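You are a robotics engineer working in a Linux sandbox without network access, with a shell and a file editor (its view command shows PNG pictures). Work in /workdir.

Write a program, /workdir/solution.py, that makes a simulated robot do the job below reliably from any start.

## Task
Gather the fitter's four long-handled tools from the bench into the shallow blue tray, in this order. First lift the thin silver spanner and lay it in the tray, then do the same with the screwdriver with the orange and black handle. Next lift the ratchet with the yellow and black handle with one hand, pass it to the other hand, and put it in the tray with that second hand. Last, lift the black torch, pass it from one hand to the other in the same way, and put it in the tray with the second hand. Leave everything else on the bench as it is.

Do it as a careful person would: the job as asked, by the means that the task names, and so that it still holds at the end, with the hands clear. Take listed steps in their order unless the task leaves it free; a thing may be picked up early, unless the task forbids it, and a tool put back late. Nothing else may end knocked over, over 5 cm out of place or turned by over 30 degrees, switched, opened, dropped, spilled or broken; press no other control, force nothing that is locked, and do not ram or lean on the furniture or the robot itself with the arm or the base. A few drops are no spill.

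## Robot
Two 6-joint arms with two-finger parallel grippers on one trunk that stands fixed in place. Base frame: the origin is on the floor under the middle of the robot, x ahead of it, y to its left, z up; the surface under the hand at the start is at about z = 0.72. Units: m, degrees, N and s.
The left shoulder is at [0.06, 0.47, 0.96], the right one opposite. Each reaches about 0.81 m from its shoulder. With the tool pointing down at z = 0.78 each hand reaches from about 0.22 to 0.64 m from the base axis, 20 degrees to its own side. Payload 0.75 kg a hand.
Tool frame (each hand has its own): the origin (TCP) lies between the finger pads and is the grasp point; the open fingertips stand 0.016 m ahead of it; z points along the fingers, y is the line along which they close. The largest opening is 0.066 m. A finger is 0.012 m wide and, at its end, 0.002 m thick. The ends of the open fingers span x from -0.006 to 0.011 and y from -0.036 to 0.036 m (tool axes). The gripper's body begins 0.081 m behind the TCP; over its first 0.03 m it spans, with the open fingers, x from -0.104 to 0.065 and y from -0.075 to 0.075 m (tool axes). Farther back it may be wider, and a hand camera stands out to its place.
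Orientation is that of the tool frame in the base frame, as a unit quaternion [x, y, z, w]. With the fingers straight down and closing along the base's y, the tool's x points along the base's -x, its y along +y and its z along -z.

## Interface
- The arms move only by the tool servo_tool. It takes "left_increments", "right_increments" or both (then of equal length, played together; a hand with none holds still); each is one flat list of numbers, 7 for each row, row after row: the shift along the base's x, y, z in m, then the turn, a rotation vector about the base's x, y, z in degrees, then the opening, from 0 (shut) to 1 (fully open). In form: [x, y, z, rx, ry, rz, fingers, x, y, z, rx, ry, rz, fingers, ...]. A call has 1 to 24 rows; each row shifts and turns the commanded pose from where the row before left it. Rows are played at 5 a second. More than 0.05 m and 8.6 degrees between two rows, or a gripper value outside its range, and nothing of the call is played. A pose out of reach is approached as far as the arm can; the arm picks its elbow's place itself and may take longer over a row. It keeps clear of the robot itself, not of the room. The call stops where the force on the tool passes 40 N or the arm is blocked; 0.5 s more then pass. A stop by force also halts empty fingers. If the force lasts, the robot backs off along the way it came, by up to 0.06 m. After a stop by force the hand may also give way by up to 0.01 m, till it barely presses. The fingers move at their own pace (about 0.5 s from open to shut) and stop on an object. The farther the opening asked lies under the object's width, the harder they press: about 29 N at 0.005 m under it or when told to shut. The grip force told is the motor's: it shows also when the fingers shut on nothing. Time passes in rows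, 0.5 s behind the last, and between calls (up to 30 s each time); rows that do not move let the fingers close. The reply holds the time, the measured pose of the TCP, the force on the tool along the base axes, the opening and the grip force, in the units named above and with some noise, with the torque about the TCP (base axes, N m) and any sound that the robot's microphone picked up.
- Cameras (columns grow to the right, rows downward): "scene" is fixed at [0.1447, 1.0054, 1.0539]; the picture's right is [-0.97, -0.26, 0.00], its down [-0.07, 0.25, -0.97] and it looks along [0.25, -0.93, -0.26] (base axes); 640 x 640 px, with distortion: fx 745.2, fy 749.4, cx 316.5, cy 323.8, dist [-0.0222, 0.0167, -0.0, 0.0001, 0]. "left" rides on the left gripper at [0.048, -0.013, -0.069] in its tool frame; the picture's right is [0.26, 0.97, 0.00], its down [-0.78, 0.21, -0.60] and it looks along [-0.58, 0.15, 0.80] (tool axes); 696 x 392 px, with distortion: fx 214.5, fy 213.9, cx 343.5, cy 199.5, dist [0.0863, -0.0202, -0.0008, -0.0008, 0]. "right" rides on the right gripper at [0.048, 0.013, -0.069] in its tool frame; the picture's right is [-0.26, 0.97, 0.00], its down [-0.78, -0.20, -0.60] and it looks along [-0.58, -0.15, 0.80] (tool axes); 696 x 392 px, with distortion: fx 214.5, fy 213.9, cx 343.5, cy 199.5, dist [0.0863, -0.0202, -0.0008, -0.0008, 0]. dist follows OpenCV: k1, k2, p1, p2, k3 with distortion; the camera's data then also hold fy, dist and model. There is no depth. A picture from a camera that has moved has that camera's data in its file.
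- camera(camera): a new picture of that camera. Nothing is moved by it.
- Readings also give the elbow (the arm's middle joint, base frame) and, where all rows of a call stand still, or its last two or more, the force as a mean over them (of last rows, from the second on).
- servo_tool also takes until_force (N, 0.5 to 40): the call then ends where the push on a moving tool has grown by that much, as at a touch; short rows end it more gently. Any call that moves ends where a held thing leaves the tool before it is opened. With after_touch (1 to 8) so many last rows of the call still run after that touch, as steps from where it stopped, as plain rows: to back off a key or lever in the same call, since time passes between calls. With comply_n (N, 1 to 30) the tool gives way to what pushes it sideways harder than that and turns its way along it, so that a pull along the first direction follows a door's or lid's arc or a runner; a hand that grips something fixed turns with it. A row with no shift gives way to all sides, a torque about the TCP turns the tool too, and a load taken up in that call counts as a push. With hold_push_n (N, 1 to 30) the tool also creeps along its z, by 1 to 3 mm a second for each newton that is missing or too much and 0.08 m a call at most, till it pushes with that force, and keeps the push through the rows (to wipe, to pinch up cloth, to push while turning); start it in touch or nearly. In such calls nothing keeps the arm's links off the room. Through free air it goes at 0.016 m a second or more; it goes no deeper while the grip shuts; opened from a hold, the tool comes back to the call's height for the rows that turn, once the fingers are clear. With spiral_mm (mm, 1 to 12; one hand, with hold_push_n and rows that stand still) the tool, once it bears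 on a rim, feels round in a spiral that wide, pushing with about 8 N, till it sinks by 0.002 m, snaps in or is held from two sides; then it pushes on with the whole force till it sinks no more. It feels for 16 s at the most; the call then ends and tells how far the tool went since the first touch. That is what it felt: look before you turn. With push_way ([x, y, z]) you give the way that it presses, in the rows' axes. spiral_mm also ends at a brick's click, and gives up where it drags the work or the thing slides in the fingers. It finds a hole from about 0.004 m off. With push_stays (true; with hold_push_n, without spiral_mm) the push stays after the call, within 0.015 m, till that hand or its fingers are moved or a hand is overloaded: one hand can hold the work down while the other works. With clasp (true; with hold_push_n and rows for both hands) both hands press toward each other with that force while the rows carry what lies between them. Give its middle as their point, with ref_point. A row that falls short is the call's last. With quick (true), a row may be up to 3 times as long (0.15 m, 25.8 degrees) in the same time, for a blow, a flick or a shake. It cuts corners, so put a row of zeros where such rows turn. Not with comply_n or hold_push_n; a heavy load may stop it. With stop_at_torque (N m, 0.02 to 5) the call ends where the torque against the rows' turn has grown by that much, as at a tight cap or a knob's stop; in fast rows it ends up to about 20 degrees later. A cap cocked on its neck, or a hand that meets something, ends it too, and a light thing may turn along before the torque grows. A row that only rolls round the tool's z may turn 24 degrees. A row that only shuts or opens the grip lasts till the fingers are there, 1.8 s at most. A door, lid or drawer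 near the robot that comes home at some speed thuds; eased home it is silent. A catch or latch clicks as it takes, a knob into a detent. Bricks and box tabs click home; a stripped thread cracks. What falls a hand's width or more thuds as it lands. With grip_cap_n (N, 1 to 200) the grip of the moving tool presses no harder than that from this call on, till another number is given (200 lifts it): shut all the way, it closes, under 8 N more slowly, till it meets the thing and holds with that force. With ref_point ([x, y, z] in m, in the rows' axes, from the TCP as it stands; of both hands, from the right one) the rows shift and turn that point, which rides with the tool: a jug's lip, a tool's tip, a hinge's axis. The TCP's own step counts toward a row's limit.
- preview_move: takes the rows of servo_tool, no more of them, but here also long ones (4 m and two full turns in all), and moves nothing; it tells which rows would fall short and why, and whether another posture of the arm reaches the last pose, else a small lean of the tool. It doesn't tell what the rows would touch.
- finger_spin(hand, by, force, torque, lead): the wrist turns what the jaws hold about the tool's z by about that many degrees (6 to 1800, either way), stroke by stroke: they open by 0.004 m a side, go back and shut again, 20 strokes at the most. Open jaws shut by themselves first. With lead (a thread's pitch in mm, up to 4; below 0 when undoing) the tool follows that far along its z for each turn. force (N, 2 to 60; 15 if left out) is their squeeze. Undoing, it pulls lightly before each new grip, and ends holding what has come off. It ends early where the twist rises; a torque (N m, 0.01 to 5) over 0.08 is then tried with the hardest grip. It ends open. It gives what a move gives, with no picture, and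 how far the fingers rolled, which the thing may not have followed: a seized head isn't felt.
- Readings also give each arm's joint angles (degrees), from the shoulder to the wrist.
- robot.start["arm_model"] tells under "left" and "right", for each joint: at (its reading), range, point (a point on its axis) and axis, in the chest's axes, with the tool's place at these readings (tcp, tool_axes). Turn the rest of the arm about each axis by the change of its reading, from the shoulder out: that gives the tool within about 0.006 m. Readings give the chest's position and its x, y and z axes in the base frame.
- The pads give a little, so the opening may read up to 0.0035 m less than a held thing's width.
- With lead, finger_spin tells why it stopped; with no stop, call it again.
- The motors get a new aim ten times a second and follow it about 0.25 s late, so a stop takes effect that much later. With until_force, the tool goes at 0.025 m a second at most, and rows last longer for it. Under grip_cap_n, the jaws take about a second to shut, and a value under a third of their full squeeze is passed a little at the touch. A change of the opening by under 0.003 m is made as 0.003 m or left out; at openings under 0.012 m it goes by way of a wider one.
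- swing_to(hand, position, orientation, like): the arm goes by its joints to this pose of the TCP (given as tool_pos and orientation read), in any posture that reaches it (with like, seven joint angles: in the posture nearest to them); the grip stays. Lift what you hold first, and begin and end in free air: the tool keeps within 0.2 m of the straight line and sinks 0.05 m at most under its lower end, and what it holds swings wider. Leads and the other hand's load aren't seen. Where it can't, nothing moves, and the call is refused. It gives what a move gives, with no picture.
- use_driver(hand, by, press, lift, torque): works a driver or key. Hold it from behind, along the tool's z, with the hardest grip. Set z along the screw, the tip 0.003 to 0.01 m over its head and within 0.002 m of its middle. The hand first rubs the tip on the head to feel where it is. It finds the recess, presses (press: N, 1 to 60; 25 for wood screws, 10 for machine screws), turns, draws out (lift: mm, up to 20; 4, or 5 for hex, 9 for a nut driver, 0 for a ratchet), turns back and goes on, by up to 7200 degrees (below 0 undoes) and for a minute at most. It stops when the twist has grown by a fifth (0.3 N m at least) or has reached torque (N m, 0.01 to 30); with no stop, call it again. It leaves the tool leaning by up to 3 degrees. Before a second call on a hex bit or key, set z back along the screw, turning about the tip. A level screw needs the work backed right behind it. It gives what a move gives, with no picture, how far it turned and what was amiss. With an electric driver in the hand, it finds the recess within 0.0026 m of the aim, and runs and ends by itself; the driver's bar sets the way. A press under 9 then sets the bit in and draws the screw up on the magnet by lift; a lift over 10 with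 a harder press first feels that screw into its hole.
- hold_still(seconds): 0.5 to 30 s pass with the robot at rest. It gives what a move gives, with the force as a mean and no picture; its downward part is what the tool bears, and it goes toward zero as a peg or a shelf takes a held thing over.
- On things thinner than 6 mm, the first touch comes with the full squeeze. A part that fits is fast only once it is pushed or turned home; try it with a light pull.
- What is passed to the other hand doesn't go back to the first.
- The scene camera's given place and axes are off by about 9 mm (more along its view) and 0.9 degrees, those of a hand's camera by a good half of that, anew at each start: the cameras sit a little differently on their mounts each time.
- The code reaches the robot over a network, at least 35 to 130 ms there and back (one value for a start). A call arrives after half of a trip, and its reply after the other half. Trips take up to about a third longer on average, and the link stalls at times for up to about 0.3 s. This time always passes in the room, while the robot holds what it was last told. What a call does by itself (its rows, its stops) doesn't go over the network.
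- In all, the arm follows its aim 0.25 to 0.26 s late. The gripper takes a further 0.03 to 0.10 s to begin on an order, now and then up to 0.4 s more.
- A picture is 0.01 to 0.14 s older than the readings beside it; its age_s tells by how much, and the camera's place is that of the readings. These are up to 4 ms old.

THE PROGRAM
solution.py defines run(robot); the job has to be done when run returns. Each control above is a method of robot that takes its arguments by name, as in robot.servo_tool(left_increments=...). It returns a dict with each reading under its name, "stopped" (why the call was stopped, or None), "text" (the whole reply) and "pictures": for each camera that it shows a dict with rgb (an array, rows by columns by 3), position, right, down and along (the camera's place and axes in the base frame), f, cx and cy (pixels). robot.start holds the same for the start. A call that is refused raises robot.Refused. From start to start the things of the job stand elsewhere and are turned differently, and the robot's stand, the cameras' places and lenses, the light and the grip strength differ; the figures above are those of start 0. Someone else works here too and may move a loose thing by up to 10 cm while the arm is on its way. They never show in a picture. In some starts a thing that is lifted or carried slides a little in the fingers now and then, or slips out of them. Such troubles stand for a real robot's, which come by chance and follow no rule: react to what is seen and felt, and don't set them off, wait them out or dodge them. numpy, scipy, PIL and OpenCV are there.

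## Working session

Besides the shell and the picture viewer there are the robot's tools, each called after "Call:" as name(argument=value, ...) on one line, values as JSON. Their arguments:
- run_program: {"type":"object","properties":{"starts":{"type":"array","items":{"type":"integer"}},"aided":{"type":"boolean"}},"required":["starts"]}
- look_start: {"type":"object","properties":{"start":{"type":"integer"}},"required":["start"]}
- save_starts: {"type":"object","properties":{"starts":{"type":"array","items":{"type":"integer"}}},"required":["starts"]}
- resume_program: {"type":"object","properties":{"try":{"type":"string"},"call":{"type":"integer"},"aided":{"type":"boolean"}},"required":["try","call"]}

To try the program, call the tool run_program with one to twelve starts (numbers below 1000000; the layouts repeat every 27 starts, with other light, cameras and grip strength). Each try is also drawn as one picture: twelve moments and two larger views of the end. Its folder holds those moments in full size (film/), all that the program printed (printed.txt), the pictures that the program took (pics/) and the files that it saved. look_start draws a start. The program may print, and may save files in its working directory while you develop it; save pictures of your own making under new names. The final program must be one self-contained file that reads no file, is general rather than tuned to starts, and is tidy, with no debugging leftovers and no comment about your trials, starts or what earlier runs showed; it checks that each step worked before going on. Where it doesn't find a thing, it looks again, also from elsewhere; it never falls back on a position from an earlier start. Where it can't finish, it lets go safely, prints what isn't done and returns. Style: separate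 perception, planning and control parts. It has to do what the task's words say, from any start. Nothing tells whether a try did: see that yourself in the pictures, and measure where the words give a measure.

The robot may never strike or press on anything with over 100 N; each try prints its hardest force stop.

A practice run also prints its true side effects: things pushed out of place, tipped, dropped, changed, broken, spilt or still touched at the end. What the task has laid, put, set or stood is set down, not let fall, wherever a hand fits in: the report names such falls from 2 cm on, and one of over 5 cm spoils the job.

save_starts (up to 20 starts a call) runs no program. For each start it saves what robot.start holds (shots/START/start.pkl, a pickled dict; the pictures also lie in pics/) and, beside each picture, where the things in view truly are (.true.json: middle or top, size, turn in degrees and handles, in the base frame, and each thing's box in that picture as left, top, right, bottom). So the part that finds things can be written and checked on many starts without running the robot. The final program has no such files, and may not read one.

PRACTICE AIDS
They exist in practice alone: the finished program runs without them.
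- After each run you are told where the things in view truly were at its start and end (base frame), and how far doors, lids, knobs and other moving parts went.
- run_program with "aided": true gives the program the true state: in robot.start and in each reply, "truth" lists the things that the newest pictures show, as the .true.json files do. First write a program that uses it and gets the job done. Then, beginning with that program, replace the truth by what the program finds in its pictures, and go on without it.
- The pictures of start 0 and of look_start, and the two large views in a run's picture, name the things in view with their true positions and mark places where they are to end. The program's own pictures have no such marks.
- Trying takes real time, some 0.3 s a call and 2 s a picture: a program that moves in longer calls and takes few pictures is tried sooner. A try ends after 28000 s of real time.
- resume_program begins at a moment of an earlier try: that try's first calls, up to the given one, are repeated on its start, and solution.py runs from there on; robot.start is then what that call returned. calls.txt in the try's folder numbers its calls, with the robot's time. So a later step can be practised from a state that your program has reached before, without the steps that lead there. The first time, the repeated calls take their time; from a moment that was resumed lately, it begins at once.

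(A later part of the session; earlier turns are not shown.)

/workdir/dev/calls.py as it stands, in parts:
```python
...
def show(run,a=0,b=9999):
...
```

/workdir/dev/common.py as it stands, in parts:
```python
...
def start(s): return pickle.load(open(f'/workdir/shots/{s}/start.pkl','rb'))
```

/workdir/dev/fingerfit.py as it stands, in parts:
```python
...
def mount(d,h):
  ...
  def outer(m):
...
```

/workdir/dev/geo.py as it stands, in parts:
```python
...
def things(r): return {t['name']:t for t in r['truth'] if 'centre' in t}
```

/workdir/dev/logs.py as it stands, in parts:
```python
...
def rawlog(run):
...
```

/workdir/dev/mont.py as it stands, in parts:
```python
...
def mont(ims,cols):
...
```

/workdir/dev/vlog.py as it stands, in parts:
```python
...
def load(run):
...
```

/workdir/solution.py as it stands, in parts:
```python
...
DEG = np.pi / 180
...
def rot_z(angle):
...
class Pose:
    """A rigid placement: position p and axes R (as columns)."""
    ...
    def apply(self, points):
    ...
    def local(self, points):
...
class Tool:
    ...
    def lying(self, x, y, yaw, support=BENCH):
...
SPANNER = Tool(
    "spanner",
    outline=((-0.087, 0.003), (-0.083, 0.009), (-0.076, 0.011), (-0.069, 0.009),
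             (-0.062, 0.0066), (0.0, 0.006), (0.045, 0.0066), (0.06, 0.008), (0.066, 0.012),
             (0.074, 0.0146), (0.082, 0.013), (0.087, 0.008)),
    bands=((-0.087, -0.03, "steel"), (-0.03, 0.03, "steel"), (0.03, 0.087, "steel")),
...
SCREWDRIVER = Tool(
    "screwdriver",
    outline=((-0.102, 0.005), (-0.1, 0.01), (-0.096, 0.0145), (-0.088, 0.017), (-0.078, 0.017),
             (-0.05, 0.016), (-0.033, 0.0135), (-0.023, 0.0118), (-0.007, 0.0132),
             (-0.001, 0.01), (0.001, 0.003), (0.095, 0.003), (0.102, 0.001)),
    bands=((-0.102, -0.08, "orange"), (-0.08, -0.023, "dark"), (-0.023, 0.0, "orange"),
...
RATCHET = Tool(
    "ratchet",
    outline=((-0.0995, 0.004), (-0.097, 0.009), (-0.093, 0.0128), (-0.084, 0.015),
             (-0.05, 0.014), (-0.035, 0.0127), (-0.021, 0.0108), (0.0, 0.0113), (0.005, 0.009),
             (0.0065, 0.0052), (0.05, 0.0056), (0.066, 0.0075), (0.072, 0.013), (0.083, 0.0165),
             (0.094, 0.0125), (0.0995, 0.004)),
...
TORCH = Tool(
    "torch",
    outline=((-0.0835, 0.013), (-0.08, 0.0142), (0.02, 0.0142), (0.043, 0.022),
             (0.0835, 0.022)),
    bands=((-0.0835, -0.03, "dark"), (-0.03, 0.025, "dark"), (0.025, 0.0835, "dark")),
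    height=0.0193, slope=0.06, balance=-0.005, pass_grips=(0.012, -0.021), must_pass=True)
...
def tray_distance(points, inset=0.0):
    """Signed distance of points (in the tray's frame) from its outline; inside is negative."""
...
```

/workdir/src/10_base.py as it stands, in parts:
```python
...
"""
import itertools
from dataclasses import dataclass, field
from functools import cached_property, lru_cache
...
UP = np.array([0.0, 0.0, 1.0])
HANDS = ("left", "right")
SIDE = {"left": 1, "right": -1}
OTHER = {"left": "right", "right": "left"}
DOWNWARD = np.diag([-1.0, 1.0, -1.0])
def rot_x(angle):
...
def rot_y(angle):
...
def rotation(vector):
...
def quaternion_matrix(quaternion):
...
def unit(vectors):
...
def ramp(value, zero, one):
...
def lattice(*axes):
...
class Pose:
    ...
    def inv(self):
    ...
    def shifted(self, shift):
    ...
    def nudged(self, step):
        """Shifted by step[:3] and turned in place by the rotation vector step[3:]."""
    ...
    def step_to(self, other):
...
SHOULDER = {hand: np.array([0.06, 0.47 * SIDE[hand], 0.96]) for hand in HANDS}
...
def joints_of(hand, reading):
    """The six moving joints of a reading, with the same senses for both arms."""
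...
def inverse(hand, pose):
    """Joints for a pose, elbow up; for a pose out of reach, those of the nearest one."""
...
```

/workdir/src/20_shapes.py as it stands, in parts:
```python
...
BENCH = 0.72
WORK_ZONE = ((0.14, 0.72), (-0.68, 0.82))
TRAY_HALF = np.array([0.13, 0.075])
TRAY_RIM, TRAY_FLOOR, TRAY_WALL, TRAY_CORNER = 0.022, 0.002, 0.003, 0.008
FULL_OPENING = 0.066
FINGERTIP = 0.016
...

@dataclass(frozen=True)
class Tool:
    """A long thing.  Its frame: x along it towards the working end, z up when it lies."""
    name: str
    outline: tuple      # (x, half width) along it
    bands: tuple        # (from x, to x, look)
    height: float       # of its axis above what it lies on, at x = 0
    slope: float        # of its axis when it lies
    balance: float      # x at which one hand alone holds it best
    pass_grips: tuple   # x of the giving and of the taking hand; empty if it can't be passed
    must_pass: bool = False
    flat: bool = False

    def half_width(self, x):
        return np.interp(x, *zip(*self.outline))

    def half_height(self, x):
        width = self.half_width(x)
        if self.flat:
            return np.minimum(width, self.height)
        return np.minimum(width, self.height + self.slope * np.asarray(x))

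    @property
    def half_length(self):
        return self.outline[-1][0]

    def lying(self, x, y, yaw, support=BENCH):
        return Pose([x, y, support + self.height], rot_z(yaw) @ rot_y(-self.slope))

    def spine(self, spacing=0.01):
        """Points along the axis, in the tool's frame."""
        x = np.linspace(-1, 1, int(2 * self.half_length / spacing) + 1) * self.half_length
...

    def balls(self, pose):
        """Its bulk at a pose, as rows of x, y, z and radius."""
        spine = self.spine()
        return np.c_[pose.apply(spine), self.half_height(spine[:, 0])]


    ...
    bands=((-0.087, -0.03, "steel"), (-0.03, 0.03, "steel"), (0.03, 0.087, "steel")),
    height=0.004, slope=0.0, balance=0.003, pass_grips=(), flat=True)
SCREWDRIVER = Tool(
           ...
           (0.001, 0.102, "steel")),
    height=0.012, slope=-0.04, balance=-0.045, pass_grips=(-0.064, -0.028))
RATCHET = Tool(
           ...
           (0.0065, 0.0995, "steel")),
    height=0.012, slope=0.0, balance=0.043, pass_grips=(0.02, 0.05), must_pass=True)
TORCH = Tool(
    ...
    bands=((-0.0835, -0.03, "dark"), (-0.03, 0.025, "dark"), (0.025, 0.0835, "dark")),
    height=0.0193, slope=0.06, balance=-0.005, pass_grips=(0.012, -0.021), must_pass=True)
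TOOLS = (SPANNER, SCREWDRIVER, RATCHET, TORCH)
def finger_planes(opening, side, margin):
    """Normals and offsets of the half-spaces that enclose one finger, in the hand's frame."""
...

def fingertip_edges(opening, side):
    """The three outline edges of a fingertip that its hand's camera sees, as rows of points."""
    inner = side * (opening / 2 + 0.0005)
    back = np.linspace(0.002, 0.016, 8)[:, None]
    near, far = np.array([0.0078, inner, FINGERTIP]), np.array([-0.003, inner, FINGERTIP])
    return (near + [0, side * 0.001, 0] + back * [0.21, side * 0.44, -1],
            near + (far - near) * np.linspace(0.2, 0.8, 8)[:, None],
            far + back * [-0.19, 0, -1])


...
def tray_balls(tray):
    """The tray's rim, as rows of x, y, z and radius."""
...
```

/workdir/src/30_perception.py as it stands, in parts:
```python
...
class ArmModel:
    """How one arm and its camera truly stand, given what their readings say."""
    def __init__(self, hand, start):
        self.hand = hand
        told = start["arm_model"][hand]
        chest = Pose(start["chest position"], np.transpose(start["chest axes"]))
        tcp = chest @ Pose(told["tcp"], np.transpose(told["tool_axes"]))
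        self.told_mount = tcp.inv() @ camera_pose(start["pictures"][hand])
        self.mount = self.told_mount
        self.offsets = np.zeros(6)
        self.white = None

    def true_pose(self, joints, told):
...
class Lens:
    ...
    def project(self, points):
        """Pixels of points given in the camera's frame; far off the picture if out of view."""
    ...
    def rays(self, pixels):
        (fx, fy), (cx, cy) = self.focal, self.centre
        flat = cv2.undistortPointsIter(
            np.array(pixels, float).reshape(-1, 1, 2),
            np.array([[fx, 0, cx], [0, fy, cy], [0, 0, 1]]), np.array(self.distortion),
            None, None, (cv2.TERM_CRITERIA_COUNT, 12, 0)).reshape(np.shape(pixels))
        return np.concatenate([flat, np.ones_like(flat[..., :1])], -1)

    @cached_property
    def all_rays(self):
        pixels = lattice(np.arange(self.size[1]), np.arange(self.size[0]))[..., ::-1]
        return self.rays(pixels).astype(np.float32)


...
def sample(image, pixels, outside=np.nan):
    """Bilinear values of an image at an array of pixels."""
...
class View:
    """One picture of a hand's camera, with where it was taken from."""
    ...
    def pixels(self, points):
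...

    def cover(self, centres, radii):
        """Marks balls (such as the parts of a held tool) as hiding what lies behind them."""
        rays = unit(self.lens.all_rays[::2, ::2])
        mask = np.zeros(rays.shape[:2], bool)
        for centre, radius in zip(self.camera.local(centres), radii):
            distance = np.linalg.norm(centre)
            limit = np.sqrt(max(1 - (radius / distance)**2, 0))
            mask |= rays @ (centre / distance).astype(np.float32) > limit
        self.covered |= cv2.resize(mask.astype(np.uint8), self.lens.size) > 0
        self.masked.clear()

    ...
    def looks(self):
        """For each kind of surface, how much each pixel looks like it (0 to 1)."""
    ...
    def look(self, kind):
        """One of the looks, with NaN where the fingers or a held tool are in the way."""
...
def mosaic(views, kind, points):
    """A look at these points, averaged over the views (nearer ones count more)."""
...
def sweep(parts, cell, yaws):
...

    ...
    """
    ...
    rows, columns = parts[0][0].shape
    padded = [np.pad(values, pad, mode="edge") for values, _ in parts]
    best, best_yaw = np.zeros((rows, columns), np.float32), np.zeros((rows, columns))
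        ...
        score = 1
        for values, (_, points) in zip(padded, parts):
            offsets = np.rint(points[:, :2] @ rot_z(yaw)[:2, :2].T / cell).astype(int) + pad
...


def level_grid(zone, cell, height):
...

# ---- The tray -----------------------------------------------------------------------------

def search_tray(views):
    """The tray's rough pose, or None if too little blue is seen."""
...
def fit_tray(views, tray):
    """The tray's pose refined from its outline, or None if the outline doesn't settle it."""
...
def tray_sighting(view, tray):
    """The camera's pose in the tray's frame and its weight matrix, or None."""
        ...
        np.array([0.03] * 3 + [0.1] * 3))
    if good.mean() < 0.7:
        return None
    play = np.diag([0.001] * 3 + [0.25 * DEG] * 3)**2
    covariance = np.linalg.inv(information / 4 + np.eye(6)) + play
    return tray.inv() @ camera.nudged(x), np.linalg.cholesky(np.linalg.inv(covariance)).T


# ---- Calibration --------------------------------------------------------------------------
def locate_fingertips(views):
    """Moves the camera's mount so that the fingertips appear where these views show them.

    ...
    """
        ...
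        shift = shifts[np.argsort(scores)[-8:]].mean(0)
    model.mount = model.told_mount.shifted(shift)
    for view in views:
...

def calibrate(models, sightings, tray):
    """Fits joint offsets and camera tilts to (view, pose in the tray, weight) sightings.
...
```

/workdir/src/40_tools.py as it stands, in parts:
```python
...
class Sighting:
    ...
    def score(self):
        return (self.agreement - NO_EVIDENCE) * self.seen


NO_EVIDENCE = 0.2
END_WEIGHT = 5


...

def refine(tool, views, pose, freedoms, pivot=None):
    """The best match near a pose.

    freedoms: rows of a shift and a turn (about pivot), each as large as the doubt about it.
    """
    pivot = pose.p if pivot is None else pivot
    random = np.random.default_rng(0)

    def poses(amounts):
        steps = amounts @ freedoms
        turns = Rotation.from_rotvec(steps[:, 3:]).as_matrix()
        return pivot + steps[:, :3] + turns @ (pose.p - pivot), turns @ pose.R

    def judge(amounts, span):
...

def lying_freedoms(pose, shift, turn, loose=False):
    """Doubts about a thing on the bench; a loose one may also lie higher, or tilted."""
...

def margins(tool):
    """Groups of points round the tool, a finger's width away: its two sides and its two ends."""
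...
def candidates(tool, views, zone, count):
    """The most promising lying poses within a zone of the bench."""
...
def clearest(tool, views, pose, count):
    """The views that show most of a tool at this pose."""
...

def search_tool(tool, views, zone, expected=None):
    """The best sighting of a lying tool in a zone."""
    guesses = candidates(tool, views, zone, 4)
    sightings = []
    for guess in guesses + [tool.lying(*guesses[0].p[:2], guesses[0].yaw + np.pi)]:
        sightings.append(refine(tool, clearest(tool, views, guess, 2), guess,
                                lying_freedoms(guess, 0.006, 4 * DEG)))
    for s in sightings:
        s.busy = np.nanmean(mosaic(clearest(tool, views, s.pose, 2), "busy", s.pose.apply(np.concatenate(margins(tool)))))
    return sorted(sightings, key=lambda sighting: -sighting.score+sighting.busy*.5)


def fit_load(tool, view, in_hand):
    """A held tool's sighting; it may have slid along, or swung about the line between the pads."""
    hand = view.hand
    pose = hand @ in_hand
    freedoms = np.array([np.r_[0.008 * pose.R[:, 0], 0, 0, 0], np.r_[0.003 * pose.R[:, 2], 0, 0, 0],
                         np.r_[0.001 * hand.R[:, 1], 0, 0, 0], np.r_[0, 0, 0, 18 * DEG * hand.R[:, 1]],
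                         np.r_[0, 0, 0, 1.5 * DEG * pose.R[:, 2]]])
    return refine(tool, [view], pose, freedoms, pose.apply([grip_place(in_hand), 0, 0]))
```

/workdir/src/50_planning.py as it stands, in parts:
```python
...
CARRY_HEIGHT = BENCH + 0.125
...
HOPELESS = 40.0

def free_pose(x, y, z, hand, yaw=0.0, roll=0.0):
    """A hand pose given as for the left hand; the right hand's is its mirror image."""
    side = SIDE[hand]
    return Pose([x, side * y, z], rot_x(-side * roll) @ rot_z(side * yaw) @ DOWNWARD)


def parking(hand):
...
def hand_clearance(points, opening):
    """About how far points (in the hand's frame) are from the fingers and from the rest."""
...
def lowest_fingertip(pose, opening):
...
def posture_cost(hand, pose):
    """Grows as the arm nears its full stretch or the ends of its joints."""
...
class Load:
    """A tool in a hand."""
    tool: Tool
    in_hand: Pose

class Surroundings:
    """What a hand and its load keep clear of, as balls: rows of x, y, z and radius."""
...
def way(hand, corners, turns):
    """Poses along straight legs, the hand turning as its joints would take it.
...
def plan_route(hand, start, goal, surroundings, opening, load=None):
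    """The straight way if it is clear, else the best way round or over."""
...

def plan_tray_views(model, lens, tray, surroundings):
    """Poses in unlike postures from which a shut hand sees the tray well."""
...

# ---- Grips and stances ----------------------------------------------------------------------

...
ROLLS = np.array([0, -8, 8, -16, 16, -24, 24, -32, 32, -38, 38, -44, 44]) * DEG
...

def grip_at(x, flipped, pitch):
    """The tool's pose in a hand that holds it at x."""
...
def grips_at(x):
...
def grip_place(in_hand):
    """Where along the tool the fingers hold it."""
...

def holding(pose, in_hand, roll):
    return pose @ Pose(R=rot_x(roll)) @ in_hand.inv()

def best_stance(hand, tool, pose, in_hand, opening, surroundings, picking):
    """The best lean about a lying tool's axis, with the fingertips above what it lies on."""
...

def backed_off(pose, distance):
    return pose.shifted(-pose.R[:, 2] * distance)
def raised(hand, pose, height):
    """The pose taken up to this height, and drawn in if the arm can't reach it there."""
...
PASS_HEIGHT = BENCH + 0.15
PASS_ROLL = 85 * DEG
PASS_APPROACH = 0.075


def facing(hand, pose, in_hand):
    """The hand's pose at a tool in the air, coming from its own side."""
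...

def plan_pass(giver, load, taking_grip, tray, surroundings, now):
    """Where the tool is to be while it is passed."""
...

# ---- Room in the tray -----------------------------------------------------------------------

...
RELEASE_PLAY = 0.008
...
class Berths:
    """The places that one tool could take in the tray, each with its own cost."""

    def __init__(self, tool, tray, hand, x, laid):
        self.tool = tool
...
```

View /workdir/dev/a.png

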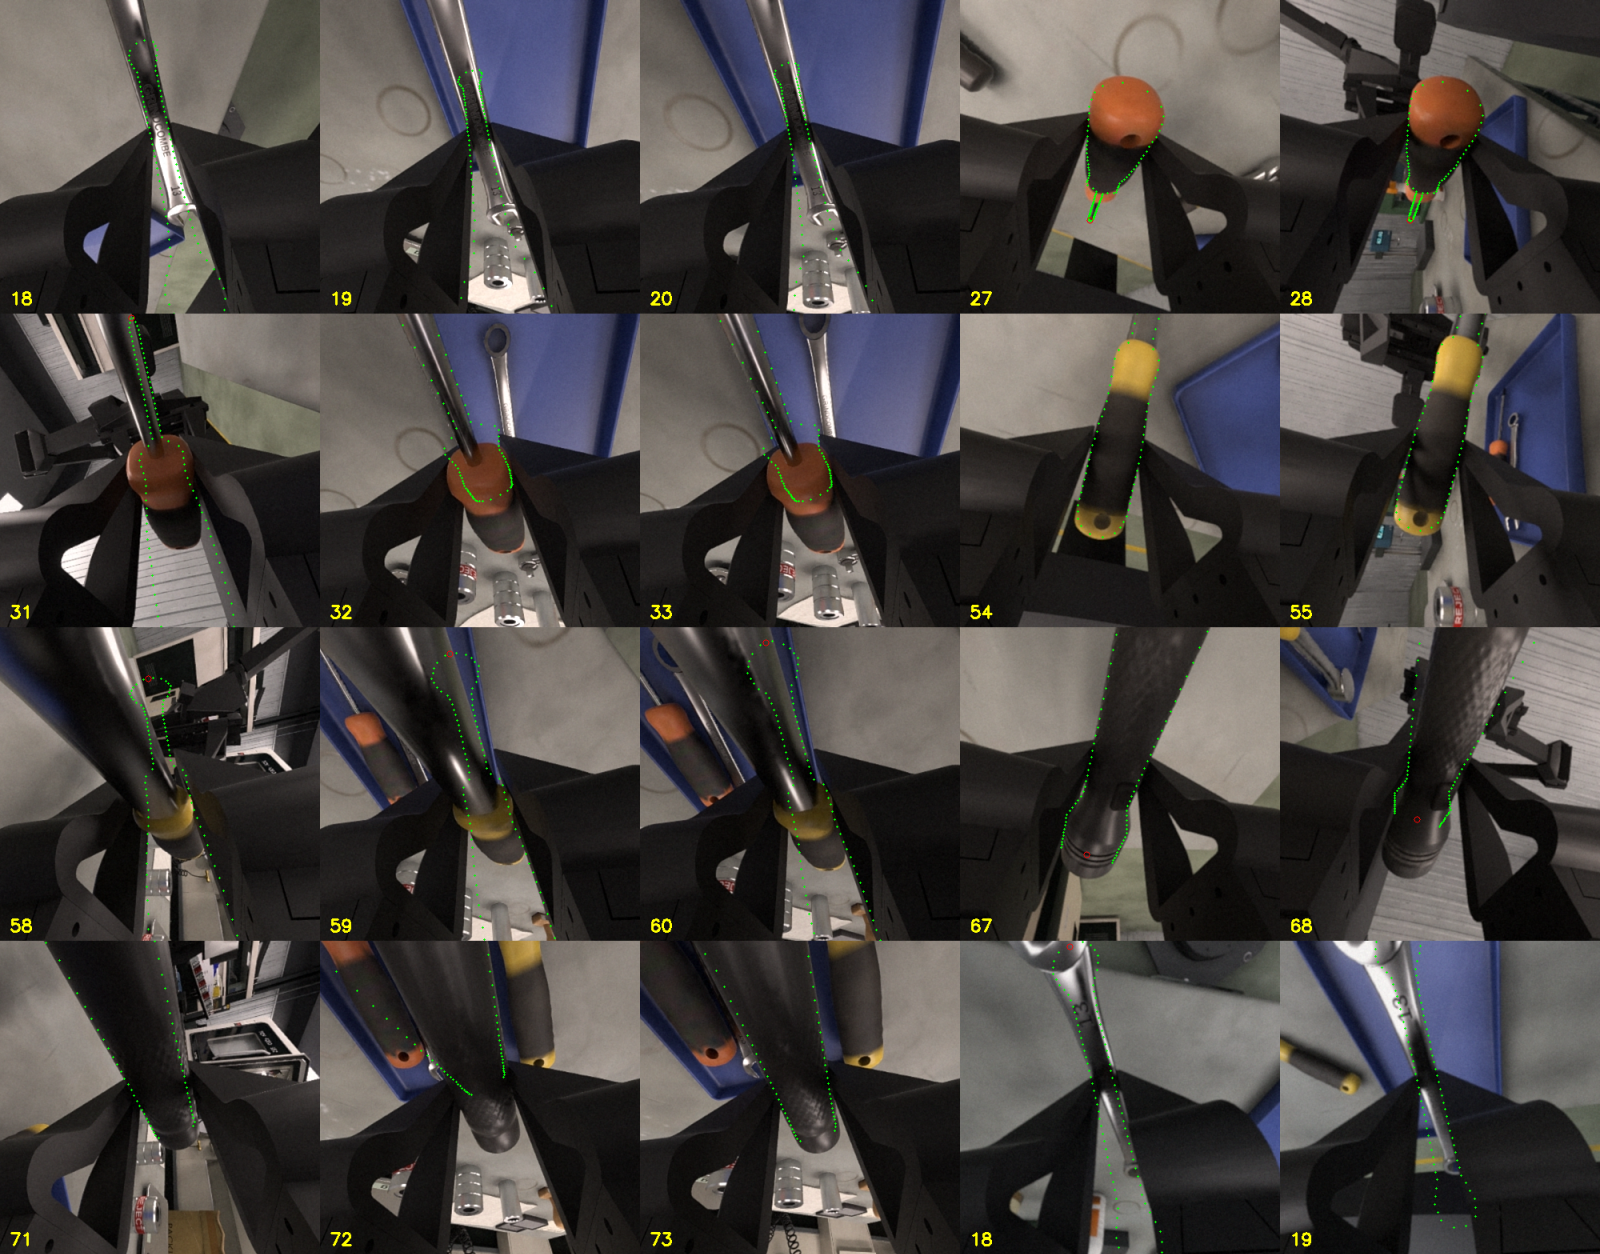

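```bash
cd /workdir
cd dev; cat > tpost.py <<'P'
from vlog import *
ims=[]
for run in sys.argv[1:]:
    D,M,E,tray=load(run); S=[e for e in E if e['tag']=='survey']; V=[e['view'] for e in S]
    row=[]
    for kind,zs in (('warm',(.80,.83,.86,.89,.92)),('busy',(.765,.78))):
        top=None
        for z in zs:
            g=level_grid(WORK_ZONE,.005,z)
            vals=np.array([sample(np.where(np.isnan(v.look(kind)),np.nan,cv2.dilate(v.looks[kind],np.ones((5,5)))).astype(np.float32),v.pixels(g)) for v in V])
            n=np.isfinite(vals).sum(0); m=np.nansum(vals,0)/np.maximum(n,1)
            occ=(n>=3)&(m>(.7 if kind=='warm' else .85))
            if top is None: top=np.zeros(occ.shape)
            top[occ]=z-.72
        im=cv2.applyColorMap((top*1200).astype(np.uint8),cv2.COLORMAP_JET); im[top==0]=40; im=cv2.resize(im,None,fx=2,fy=2,interpolation=0)
        for n_,t in S[-1]['T'].items():
            if 'size' in t:
                c=(int((t['centre'][1]-WORK_ZONE[1][0])*400),int((t['centre'][0]-WORK_ZONE[0][0])*400))
                cv2.circle(im,c,12 if t['size'][2]>.05 else 3,(255,255,255),1); cv2.putText(im,n_[:6],(c[0]+10,c[1]),0,.35,(255,255,255),1)
        ims.append(im)
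cv2.imwrite('a.png',mont(ims,2))
P
python3 tpost.py 009_start0 009_start13 010_start7
```

```text
(no output)
```

View /workdir/dev/a.png

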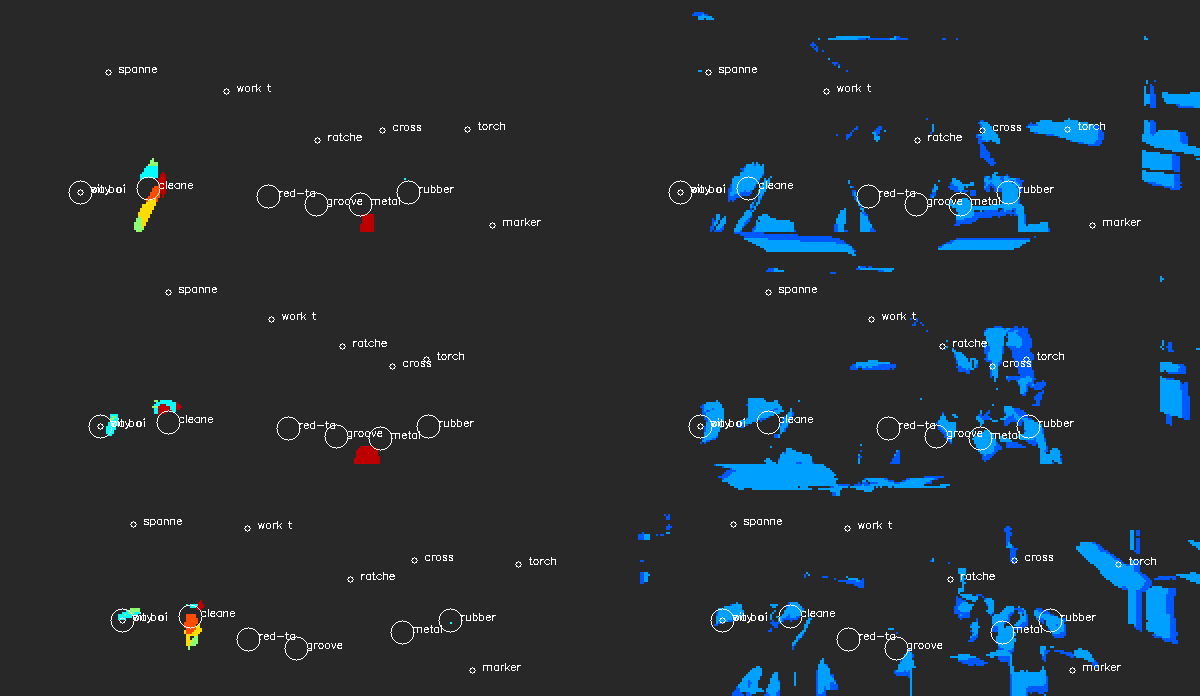

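```bash
cd /workdir/dev; cat common.py | head -40; cat > tby.py <<'P'
import json,glob,sys; sys.path.insert(0,'/workdir')
from solution import *
N={'spanner':SPANNER,'cross screwdriver':SCREWDRIVER,'ratchet':RATCHET,'torch':TORCH}
for s in range(27):
    T={}
    for f in glob.glob(f'/workdir/shots/{s}/pics/*.true.json')+glob.glob(f'/workdir/shots/{s}/*.true.json'):
        d=json.load(open(f)); d=d if isinstance(d,list) else d.get('things',d)
        for t in d:
            if 'centre' in t and 'size' in t: T[t['name']]=t
    out=[]
    for n,tool in N.items():
        if n not in T: continue
        p=tool.lying(*T[n]['centre'][:2],T[n]['yaw']*DEG); g=p.apply([tool.balance,0,0])
        d,k=min((np.linalg.norm(g[:2]-t['centre'][:2])-max(t['size'][:2])/2,k) for k,t in T.items() if t['size'][2]>.05 and t['centre'][2]>.72)
        out.append(f"{n[:4]} {d:.2f} {k[:6]}")
    t=T['work tray']; tr=Pose([*t['centre'][:2],.72],rot_z(t['yaw']*DEG))
    d,k=min((tray_distance(tr.local(np.array(u['centre'])))-max(u['size'][:2])/2,k) for k,u in T.items() if u['size'][2]>.05 and u['centre'][2]>.72)
    print(s,' | '.join(out),f'| tray {d:.2f} {k[:6]}',t['centre'][:2],t['yaw'])
P
python3 tby.py
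```

```text
import json,pickle,numpy as np,cv2
def truth(s):
    T={}
    for c in ['scene','left','right']:
        for t in json.load(open(f'/workdir/shots/{s}/pics/000_{c}.true.json'))['things']:
            if 'centre' in t: T[t['name']]=t
    return T
def start(s): return pickle.load(open(f'/workdir/shots/{s}/start.pkl','rb'))
0 span 0.26 cleane | cros 0.09 rubber | ratc 0.09 groove | torc 0.18 rubber | tray 0.11 red-ta [0.369, -0.113] 51.0
1 span 0.13 cleane | cros 0.08 metal  | ratc 0.30 groove | torc 0.28 rubber | tray 0.08 cleane [0.395, -0.136] 158.0
2 span 0.18 cleane | cros 0.18 rubber | ratc 0.27 red-ta | torc 0.12 rubber | tray 0.05 cleane [0.409, -0.168] -1.0
3 span 0.20 way oi | cros 0.05 rubber | ratc 0.19 red-ta | torc 0.22 rubber | tray 0.04 cleane [0.347, -0.151] 3.0
4 span 0.15 cleane | cros 0.24 rubber | ratc 0.22 red-ta | torc 0.24 rubber | tray 0.07 cleane [0.365, -0.263] 13.0
5 span 0.07 cleane | cros 0.20 metal  | ratc 0.10 groove | torc 0.15 rubber | tray 0.16 cleane [0.297, -0.077] 87.0
6 span 0.14 cleane | cros 0.19 rubber | ratc 0.18 metal  | torc 0.14 rubber | tray 0.06 cleane [0.322, -0.053] 109.0
7 span 0.22 cleane | cros 0.18 rubber | ratc 0.13 metal  | torc 0.19 rubber | tray 0.07 cleane [0.301, -0.062] -14.0
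8 span 0.19 cleane | cros 0.23 rubber | ratc 0.09 metal  | torc 0.16 rubber | tray 0.11 cleane [0.339, -0.111] -1.0
9 span 0.18 cleane | cros 0.27 rubber | ratc 0.22 metal  | torc 0.21 rubber | tray 0.09 red-ta [0.37, 0.049] -161.0
10 span 0.14 way oi | cros 0.21 rubber | ratc 0.17 groove | torc 0.16 rubber | tray 0.09 cleane [0.332, -0.17] -106.0
11 span 0.14 cleane | cros 0.18 rubber | ratc 0.15 metal  | torc 0.16 rubber | tray 0.05 cleane [0.358, -0.038] 159.0
12 span 0.16 cleane | cros 0.18 rubber | ratc 0.07 groove | torc 0.26 rubber | tray 0.05 red-ta [0.372, -0.019] 179.0
13 span 0.28 cleane | cros 0.18 rubber | ratc 0.17 groove | torc 0.13 rubber | tray 0.11 red-ta [0.358, -0.001] 177.0
14 span 0.13 cleane | cros 0.04 rubber | ratc 0.21 metal  | torc 0.21 rubber | tray 0.07 cleane [0.314, -0.166] 111.0
15 span 0.17 way oi | cros 0.08 rubber | ratc 0.22 metal  | torc 0.20 rubber | tray 0.11 cleane [0.3, -0.207] 25.0
16 span 0.15 cleane | cros 0.23 rubber | ratc 0.16 metal  | torc 0.27 rubber | tray 0.12 red-ta [0.346, 0.024] -146.0
17 span 0.14 cleane | cros 0.18 rubber | ratc 0.17 metal  | torc 0.12 rubber | tray 0.11 cleane [0.37, -0.028] 114.0
18 span 0.16 way oi | cros 0.23 rubber | ratc 0.25 groove | torc 0.13 rubber | tray 0.02 cleane [0.325, -0.089] 180.0
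19 span 0.55 metal  | cros 0.25 metal  | ratc 0.24 metal  | torc 0.35 metal  | tray 0.26 metal  [0.411, -0.144] -107.0
20 span 0.52 groove | cros 0.17 rubber | ratc 0.21 metal  | torc 0.07 rubber | tray 0.12 groove [0.444, 0.014] -179.0
21 span 0.16 cleane | cros 0.28 rubber | ratc 0.25 red-ta | torc 0.24 rubber | tray 0.13 cleane [0.356, -0.125] -161.0
22 span 0.45 red-ta | cros 0.28 rubber | ratc 0.11 rubber | torc 0.26 rubber | tray 0.12 red-ta [0.295, -0.057] 175.0
23 span 0.16 way oi | cros 0.11 rubber | ratc 0.23 metal  | torc 0.16 rubber | tray 0.10 red-ta [0.396, -0.168] 26.0
24 span 0.27 cleane | cros 0.12 rubber | ratc 0.20 rubber | torc 0.25 rubber | tray 0.13 cleane [0.466, 0.122] 135.0
25 span 0.16 cleane | cros 0.29 metal  | ratc 0.09 metal  | torc 0.15 rubber | tray 0.13 cleane [0.33, 0.085] 116.0
26 span 0.12 way oi | cros 0.19 metal  | ratc 0.19 groove | torc 0.24 rubber | tray 0.05 cleane [0.449, -0.166] -90.0
```

```bash
cd /workdir/dev; python3 calls.py 009_start13 20 150 | grep -E "close_in|touch_down|settle" | cut -c1-170 | head -48
```

```text
34 62.8 ['pick', 'close_in'] r 2 d [  3   2 -36] [ 0.4 -0.3 -0.3] p [ 289.2 -260.   754. ] F [-5 -4  7] o 0.0422 
35 63.8 ['close_in', 'settle'] r 2 d [  0   1 -15] [-0.3 -0.3 -0.3] p [ 289.7 -260.7  738.2] F [-6 -7  7] o 0.0422 
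36 65.6 ['pick', 'touch_down'] r 6 d [0 0 0] [0. 0. 0.] p [ 290.  -260.1  735.5] F [-6 -5 13] o 0.0418 
47 80.2 ['set_down', 'settle'] r 4 d [  0   0 -26] [ 0.2 -0.4 -0.2] p [393.3 -27.3 784.1] F [2 3 4] o 0.0129 
48 81.0 ['set_down', 'settle'] r 1 d [-1 -1 -5] [-0.4  0.3 -0.1] p [392.2 -27.7 778.6] F [3 3 4] o 0.0129 
49 82.0 ['set_down', 'close_in'] r 2 d [  0   0 -28] [-0.2  0.2 -0.1] p [389.3 -32.2 747.2] F [-12 -16   6] o 0.0129 
50 83.0 ['close_in', 'settle'] r 2 d [ 3  4 -9] [ 0.8 -0.5  0. ] p [392.9 -26.9 743.5] F [-12 -15   9] o 0.0129 
51 83.7 ['close_in', 'settle'] r 1 d [ 0 -1 -5] [-0.2  0.3  0.1] p [394.1 -25.1 742.1] F [-4 -5 10] o 0.0126 
52 84.6 ['close_in', 'settle'] r 1 d [-2 -3 -4] [-0.9  0.6  0.1] p [394.1 -25.4 741.7] F [-10 -12  10] o 0.0126 
64 102.5 ['pick', 'close_in'] l 3 d [ -1   1 -42] [-0.2 -0.2  0.2] p [441.6 299.4 754.7] F [ 3 -3  5] o 0.0596 
65 103.6 ['close_in', 'settle'] l 3 d [ -4   1 -17] [ 0.4  1.  -0.2] p [434.2 301.  736.1] F [-5  2  6] o 0.0596 
66 104.4 ['close_in', 'settle'] l 1 d [ 3 -1  2] [ 0.3 -0.5 -0.2] p [434.3 301.  735.9] F [-6  3  4] o 0.0596 
67 105.2 ['close_in', 'settle'] l 1 d [ 3 -1  2] [ 0.3 -0.6  0. ] p [436.1 300.5 736.8] F [-10   5   4] o 0.0596 
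77 114.2 ['set_down', 'settle'] l 4 d [ -2   3 -30] [ 0.4  0.4 -0.2] p [304.9   2.  780.6] F [ 2 -3  4] o 0.0303 
78 115.1 ['set_down', 'close_in'] l 2 d [  0   0 -29] [-0.1  0.1  0.2] p [304.1   2.1 750.2] F [ 0 -2  4] o 0.0303 
79 116.1 ['close_in', 'settle'] l 2 d [  1  -1 -11] [-0.1 -0.1  0.3] p [303.2   3.4 740.9] F [-10  19  10] o 0.0303 
80 116.9 ['close_in', 'settle'] l 1 d [ 2 -2 -2] [-0.5 -0.5 -0.1] p [305.3  -0.2 741.1] F [-4  5 11] o 0.0303 
81 117.6 ['close_in', 'settle'] l 1 d [ 0  2 -2] [ 0.6  0.1 -0.1] p [305.4  -0.3 741.1] F [-10  17  12] o 0.0303 
92 131.0 ['pick', 'close_in'] l 3 d [  2   1 -42] [-0.4 -0.2  0.1] p [393.8 144.6 752.1] F [ 1 -2  4] o 0.0573 
93 131.9 ['close_in', 'settle'] l 2 d [ -3   3 -14] [0.5 0.7 0. ] p [389.9 148.8 737.7] F [-5  2  4] o 0.0573 
114 152.4 ['pick', 'close_in'] l 3 d [ -1   4 -47] [0.4 0.3 0.2] p [364.8 115.9 750.7] F [ 2 -3  6] o 0.0581 
115 153.4 ['close_in', 'settle'] l 2 d [ -1   1 -13] [0.1 0.1 0.4] p [363.1 118.  736.8] F [ 4 -2  5] o 0.0581 
123 166.3 ['hand_over', 'settle'] l 1 d [-3  5  1] [-5.4 -1.5  0.4] p [396.    0.6 884.6] F [ 5 -6 -1] o 0.0289 
124 167.3 ['hand_over', 'settle'] l 2 d [ -1   3 -13] [ 0.3  1.  -0.2] p [395.8   3.8 879.3] F [-2  1  5] o 0.0289 
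125 168.0 ['hand_over', 'settle'] l 1 d [-1  0 -7] [ 0.7  0.7 -0.2] p [394.2   4.6 873.7] F [-3  2  3] o 0.0289 
128 169.6 ['hand_over', 'close_in'] r 4 d [-1 66 -6] [ 0.5 -0.  -1.7] p [348.6 -15.1 869.8] F [-8 -8  8] o 0.0596 
129 170.5 ['close_in', 'settle'] r 2 d [ 3 14  2] [ 0.4 -0.6 -0.2] p [351.5  -0.1 871.6] F [-8 -9  7] o 0.0596 
143 199.6 ['set_down', 'settle'] r 4 d [  1   1 -26] [-0.3  0.4 -0.5] p [344.6 -43.8 802.6] F [-1 -2  2] o 0.0133 
144 200.8 ['set_down', 'settle'] r 3 d [ -2  -5 -20] [-1.7  1.  -0.2] p [341.8 -47.9 781.6] F [-4 -6  3] o 0.0133 
145 201.7 ['set_down', 'close_in'] r 2 d [  1   0 -28] [-0.3  0.  -0.1] p [343.  -49.9 755.5] F [ -9 -17   6] o 0.0129 
146 202.7 ['close_in', 'settle'] r 2 d [  0   2 -14] [ 0.3 -0.2  0.2] p [343.5 -49.7 741.8] F [ -9 -16   8] o 0.0129 
```

```bash
cd /workdir; python3 - <<'P'
s=open('src/20_shapes.py').read()
s=s.replace('''def fingertip_edges(''','''def hand_balls(pose, opening):
    """A hand's bulk, as rows of x, y, z and radius."""
    back = np.arange(0.005, 0.09, 0.006)
    radius = np.minimum(0.0048 + 0.39 * back, 0.03)
    fingers = [np.c_[0.002 + 0 * back, side * opening / 2 + 0 * back, FINGERTIP - back, radius]
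               for side in (-1, 1)]
    balls = np.r_[fingers[0], fingers[1], HAND_BODY]
    return np.c_[pose.apply(balls[:, :3]), balls[:, 3]]


def padded(balls, margin):
    return balls + [0, 0, 0, margin]


def fingertip_edges(''')
s=s.replace('''TRUNK = ''','''HAND_BODY = np.array([[0, -0.05, -0.105, 0.035], [0, 0.05, -0.105, 0.035], [0, 0, -0.11, 0.045],
                      [0.04, 0, -0.087, 0.034], [-0.075, 0, -0.108, 0.037], [0, 0, -0.16, 0.05],
                      [0, 0, -0.21, 0.05]])
NO_BALLS = np.zeros((0, 4))
TRUNK = ''',1)
s=s.replace('''    def balls(self, pose):''','''    def ends(self, pose):
        return pose.apply(np.outer([-1, 1], [self.half_length, 0, 0]))

    def balls(self, pose):''')
open('src/20_shapes.py','w').write(s)

s=open('src/30_perception.py').read()
s=s.replace('''        self.mount = self.told_mount
''','''        self.mount = self.shifted_mount = self.told_mount
''')
s=s.replace("    model.mount = model.told_mount.shifted(shift)","    model.mount = model.shifted_mount = model.told_mount.shifted(shift)")
a=s.index('    def cover(self'); b=s.index('    @cached_property\n    def fingers')
s=s[:a]+'''    def without(self, balls):
        """This view with balls (such as the parts of a known thing) blanked out."""
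        rays = unit(self.lens.all_rays[::2, ::2])
        mask = np.zeros(rays.shape[:2], bool)
        for centre, radius in zip(self.camera.local(balls[:, :3]), balls[:, 3]):
            distance = np.linalg.norm(centre)
            limit = np.sqrt(max(1 - (radius / distance)**2, 0))
            mask |= rays @ (centre / distance).astype(np.float32) > limit
        view = copy.copy(self)
        view.covered = self.covered | (cv2.resize(mask.astype(np.uint8), self.lens.size) > 0)
        view.masked = {}
        return view

'''+s[b:]
s=s.replace('''    padded = [np.pad(values, pad, mode="edge") for values, _ in parts]''','''    maps = [np.pad(values, pad, mode="edge") for values, _ in parts]''').replace("zip(padded, parts)","zip(maps, parts)")
s=s.replace('''# ---- The tray ---''','''def zone_around(point, radius):
    return [(middle - radius, middle + radius) for middle in point[:2]]


def find_posts(views):
    """Balls round the tall things on the bench, which are told by their red and yellow parts."""
    cell = 0.02
    maps = [np.where(np.isnan(view.look("warm")), np.float32("nan"),
                     cv2.dilate(view.looks["warm"], np.ones((5, 5)))) for view in views]
    tops = {}
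    for height in np.arange(0.06, 0.23, 0.01):
        grid = level_grid(WORK_ZONE, 0.006, BENCH + height)
        votes = np.array([sample(warm, view.pixels(grid)) for warm, view in zip(maps, views)])
        seen = np.isfinite(votes).sum(0)
        solid = grid[(seen >= 4) & (np.nansum(votes, 0) > 0.62 * seen)]
        tops.update(dict.fromkeys(map(tuple, np.rint(solid[:, :2] / cell)), height))
    return np.array([[i * cell, j * cell, BENCH + height, 0.026] for (i, j), top in tops.items()
                     for height in np.arange(top, 0, -0.025)]).reshape(-1, 4)


# ---- The tray ---''',1)
s=s.replace('''    if good.mean() < 0.7:
        return None
    play = np.diag([0.001] * 3 + [0.25 * DEG] * 3)**2
    covariance = np.linalg.inv(information / 4 + np.eye(6)) + play
''','''    play = np.diag([0.001] * 3 + [0.25 * DEG] * 3)**2
    covariance = np.linalg.inv(information / 4 + np.eye(6)) + play
    if good.mean() < 0.7 or np.trace(covariance[:3, :3]) > 0.012**2:
        return None
''')
a=s.index('def calibrate(')
s=s[:a]+'''def calibrate(models, views, tray):
    """Fits the joint offsets and the cameras' tilts to where the views show the tray.

    Returns the tray's pose and, for each hand, how many of its views agree with the fit.
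    """
    sightings = [(view, *seen) for view in views if (seen := tray_sighting(view, tray))]
    spread_of_arm = np.r_[np.array([1.2, 0.9, 0.9, 2.2, 2.2, 2.2, 0.4, 0.4, 0.4]) * DEG,
                          0.0007, 0.0004, 0.0012]
    spread = np.r_[spread_of_arm, spread_of_arm, 0.05, 0.05, 0.2]
    tips = Pose([0.002, 0, FINGERTIP])

    def adopt(x):
        for model, own in zip(models.values(), (x[:12], x[12:24])):
            model.offsets = own[:6]
            model.mount = tips @ Pose(own[9:], rotation(own[6:9])) @ tips.inv() @ model.shifted_mount
        return tray.nudged(np.array([x[24], x[25], 0, 0, 0, x[26]]))

    def misfits(x):
        placed = adopt(x)
        return np.reshape([weight @ view.camera.step_to(placed @ seen)
                           for view, seen, weight in sightings], (-1, 6))

    x = np.zeros(len(spread))
    for loss, limit in (("linear", np.inf), ("soft_l1", 3.0), ("soft_l1", 3.0)):
        x = optimize.least_squares(lambda x: np.r_[misfits(x).ravel(), x / spread], x,
                                   x_scale=spread, loss=loss, f_scale=2.5, max_nfev=10).x
        sightings = list(itertools.compress(sightings, (misfits(x)**2).mean(1) < limit**2))
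    return adopt(x), {hand: sum(view.model.hand == hand for view, _, _ in sightings)
                      for hand in HANDS}
'''
open('src/30_perception.py','w').write(s)

s=open('src/10_base.py').read()
s=s.replace("import itertools\nfrom dataclasses import dataclass, field","import copy\nimport itertools\nfrom dataclasses import dataclass")
open('src/10_base.py','w').write(s)

s=open('src/40_tools.py').read()
s=s.replace('''def refine(tool, views, pose, freedoms, pivot=None):
    """The best match near a pose.

    freedoms: rows of a shift and a turn (about pivot), each as large as the doubt about it.
    """
    pivot = pose.p if pivot is None else pivot
    random = np.random.default_rng(0)

    def poses(amounts):
        steps = amounts @ freedoms
        turns = Rotation.from_rotvec(steps[:, 3:]).as_matrix()
        return pivot + steps[:, :3] + turns @ (pose.p - pivot), turns @ pose.R
''','''def refine(tool, views, pose, doubts):
    """The best match near a pose.

    doubts: how far it may be off along its axis, across it, and in yaw.
    """
    freedoms = np.array([[*pose.R[:, 0], 0, 0, 0], [*unit(np.cross(UP, pose.R[:, 0])), 0, 0, 0],
                         [0, 0, 0, *UP]]) * np.c_[list(doubts)]
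    random = np.random.default_rng(0)

    def poses(amounts):
        steps = amounts @ freedoms
        return pose.p + steps[:, :3], Rotation.from_rotvec(steps[:, 3:]).as_matrix() @ pose.R
''')
a=s.index('def lying_freedoms'); b=s.index('def margins')
s=s[:a]+'''def resting(tool, pose, tray, balls):
    """How a tool at this place comes to rest on the bench, in the tray or across other things."""
    level = tool.lying(*pose.p[:2], pose.yaw)
    x = tool.spine()[:, 0]
    points = level.apply(tool.spine())
    balls = np.r_[balls, tray_balls(tray)]
    room = ((balls[:, 3] + tool.half_height(x)[:, None]).clip(0.012) - 0.005)**2 - (
        (points[:, None, :2] - balls[:, :2])**2).sum(-1)
    lift = np.where(room > 0, balls[:, 2] + np.sqrt(room.clip(0)) - points[:, 2:], 0).max(1)
    lift = np.maximum(lift, TRAY_FLOOR * (tray_distance(tray.local(points)) < 0))
    slopes = np.linspace(-0.4, 0.4, 81)
    heights = (lift - np.outer(slopes, x)).max(1)
    best = np.argmin(heights + slopes * tool.balance)
    return Pose(level.p + UP * heights[best], level.R @ rot_y(-slopes[best]))


'''+s[b:]
a=s.index('def search_tool')
s=s[:a]+'''def search_tool(tool, views, zone, expected=None):
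    """The best sighting of a lying tool within a zone of the bench, or None."""
    guesses = candidates(tool, views, zone, 4)
    guesses.append(tool.lying(*guesses[0].p[:2], guesses[0].yaw + np.pi))
    sightings = []
    for guess in guesses + ([expected] if expected else []):
        near = clearest(tool, views, guess, 2)
        sighting = refine(tool, near, guess, (0.006, 0.006, 4 * DEG))
        clutter = mosaic(near, "busy", sighting.pose.apply(np.concatenate(margins(tool))))
        sightings.append((sighting.score - np.nan_to_num(clutter, nan=0.3).mean() / 2
                          + 0.03 * (guess is expected), sighting))
    best = max(sightings, key=lambda pair: pair[0])[1]
    return best if best.convincing else None


def still_there(tool, view, pose):
    """Whether a close view shows the tool where it was."""
    return refine(tool, [view], pose, (0.001, 0.0015, 0.7 * DEG)).agreement > PRESENT


def fit_offered(tool, view, pose, x):
    """The sighting, from above, of a tool held level at x; it may have slid or swung there."""
    grip = Pose(pose.apply([x, 0, 0]))
    guesses = [grip @ Pose(R=rot_z(swing)) @ grip.inv() @ pose
               for swing in np.arange(-60, 61, 15) * DEG]
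    best = max((refine(tool, [view], guess, (0.008, 0.008, 5 * DEG)) for guess in guesses),
               key=lambda sighting: sighting.score)
    return best if best.convincing else None


def lies_in(tray, tool, pose):
    return tray_distance(tray.local(tool.ends(pose)), TRAY_WALL).max() < 0.004
'''
s=s.replace('''        return (self.agreement - NO_EVIDENCE) * self.seen


NO_EVIDENCE = 0.2
END_WEIGHT = 5
''','''        return (self.agreement - NO_EVIDENCE) * self.seen

    @property
    def convincing(self):
        return self.agreement > CONVINCING and self.seen > 0.4
''').replace('''@dataclass
class Sighting:''','''NO_EVIDENCE, PRESENT, CONVINCING = 0.2, 0.27, 0.33
END_WEIGHT = 5


@dataclass
class Sighting:''')
open('src/40_tools.py','w').write(s)
P
cat > src/60_control.py <<'E'
# ======================================================================================
# Control
# ======================================================================================

ROWS_PER_CALL = 24
ROW_TURN = 8.2 * DEG
TOUCH_FORCE = 25
STILL = np.zeros(6)


class Setback(Exception):
    """A step didn't work out."""


class Stopped(Setback):
    """A move ended early."""


class Arms:
    """The two arms, driven to true poses, with their grippers and cameras."""

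    def __init__(self, robot):
        self.robot, self.reading = robot, robot.start
        self.models = {hand: ArmModel(hand, robot.start) for hand in HANDS}
        self.asked = {hand: self.opening(hand) for hand in HANDS}

    def opening(self, hand):
        return self.reading[hand + "_opening"]

    def grips_something(self, hand):
        return self.asked[hand] == 0 and self.opening(hand) > 0.005

    def told(self, hand):
        return Pose(self.reading[hand + "_tool_pos"],
                    quaternion_matrix(self.reading[hand + "_orientation"]))

    def pose(self, hand):
        return self.models[hand].true_pose(joints_of(hand, self.reading), self.told(hand))

    def bulk(self, hand):
        return hand_balls(self.pose(hand), self.opening(hand))

    def view_of(self, hand, reply):
        return View(reply["pictures"][hand], self.models[hand], joints_of(hand, self.reading),
                    self.opening(hand))

    def look(self, hand):
        return self.view_of(hand, self.robot.camera(camera=hand))

    def play(self, steps, **options):
        """Plays {hand: steps}; a step is a shift and a rotation vector."""
        count = max(map(len, steps.values()))
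        rows = {}
        for hand, own in steps.items():
            rows[hand] = np.zeros((count, 7))
            rows[hand][:len(own), :6] = np.array(own) / [1, 1, 1, DEG, DEG, DEG]
            rows[hand][:, 6] = np.clip(self.asked[hand] / FULL_OPENING, 0, 1)
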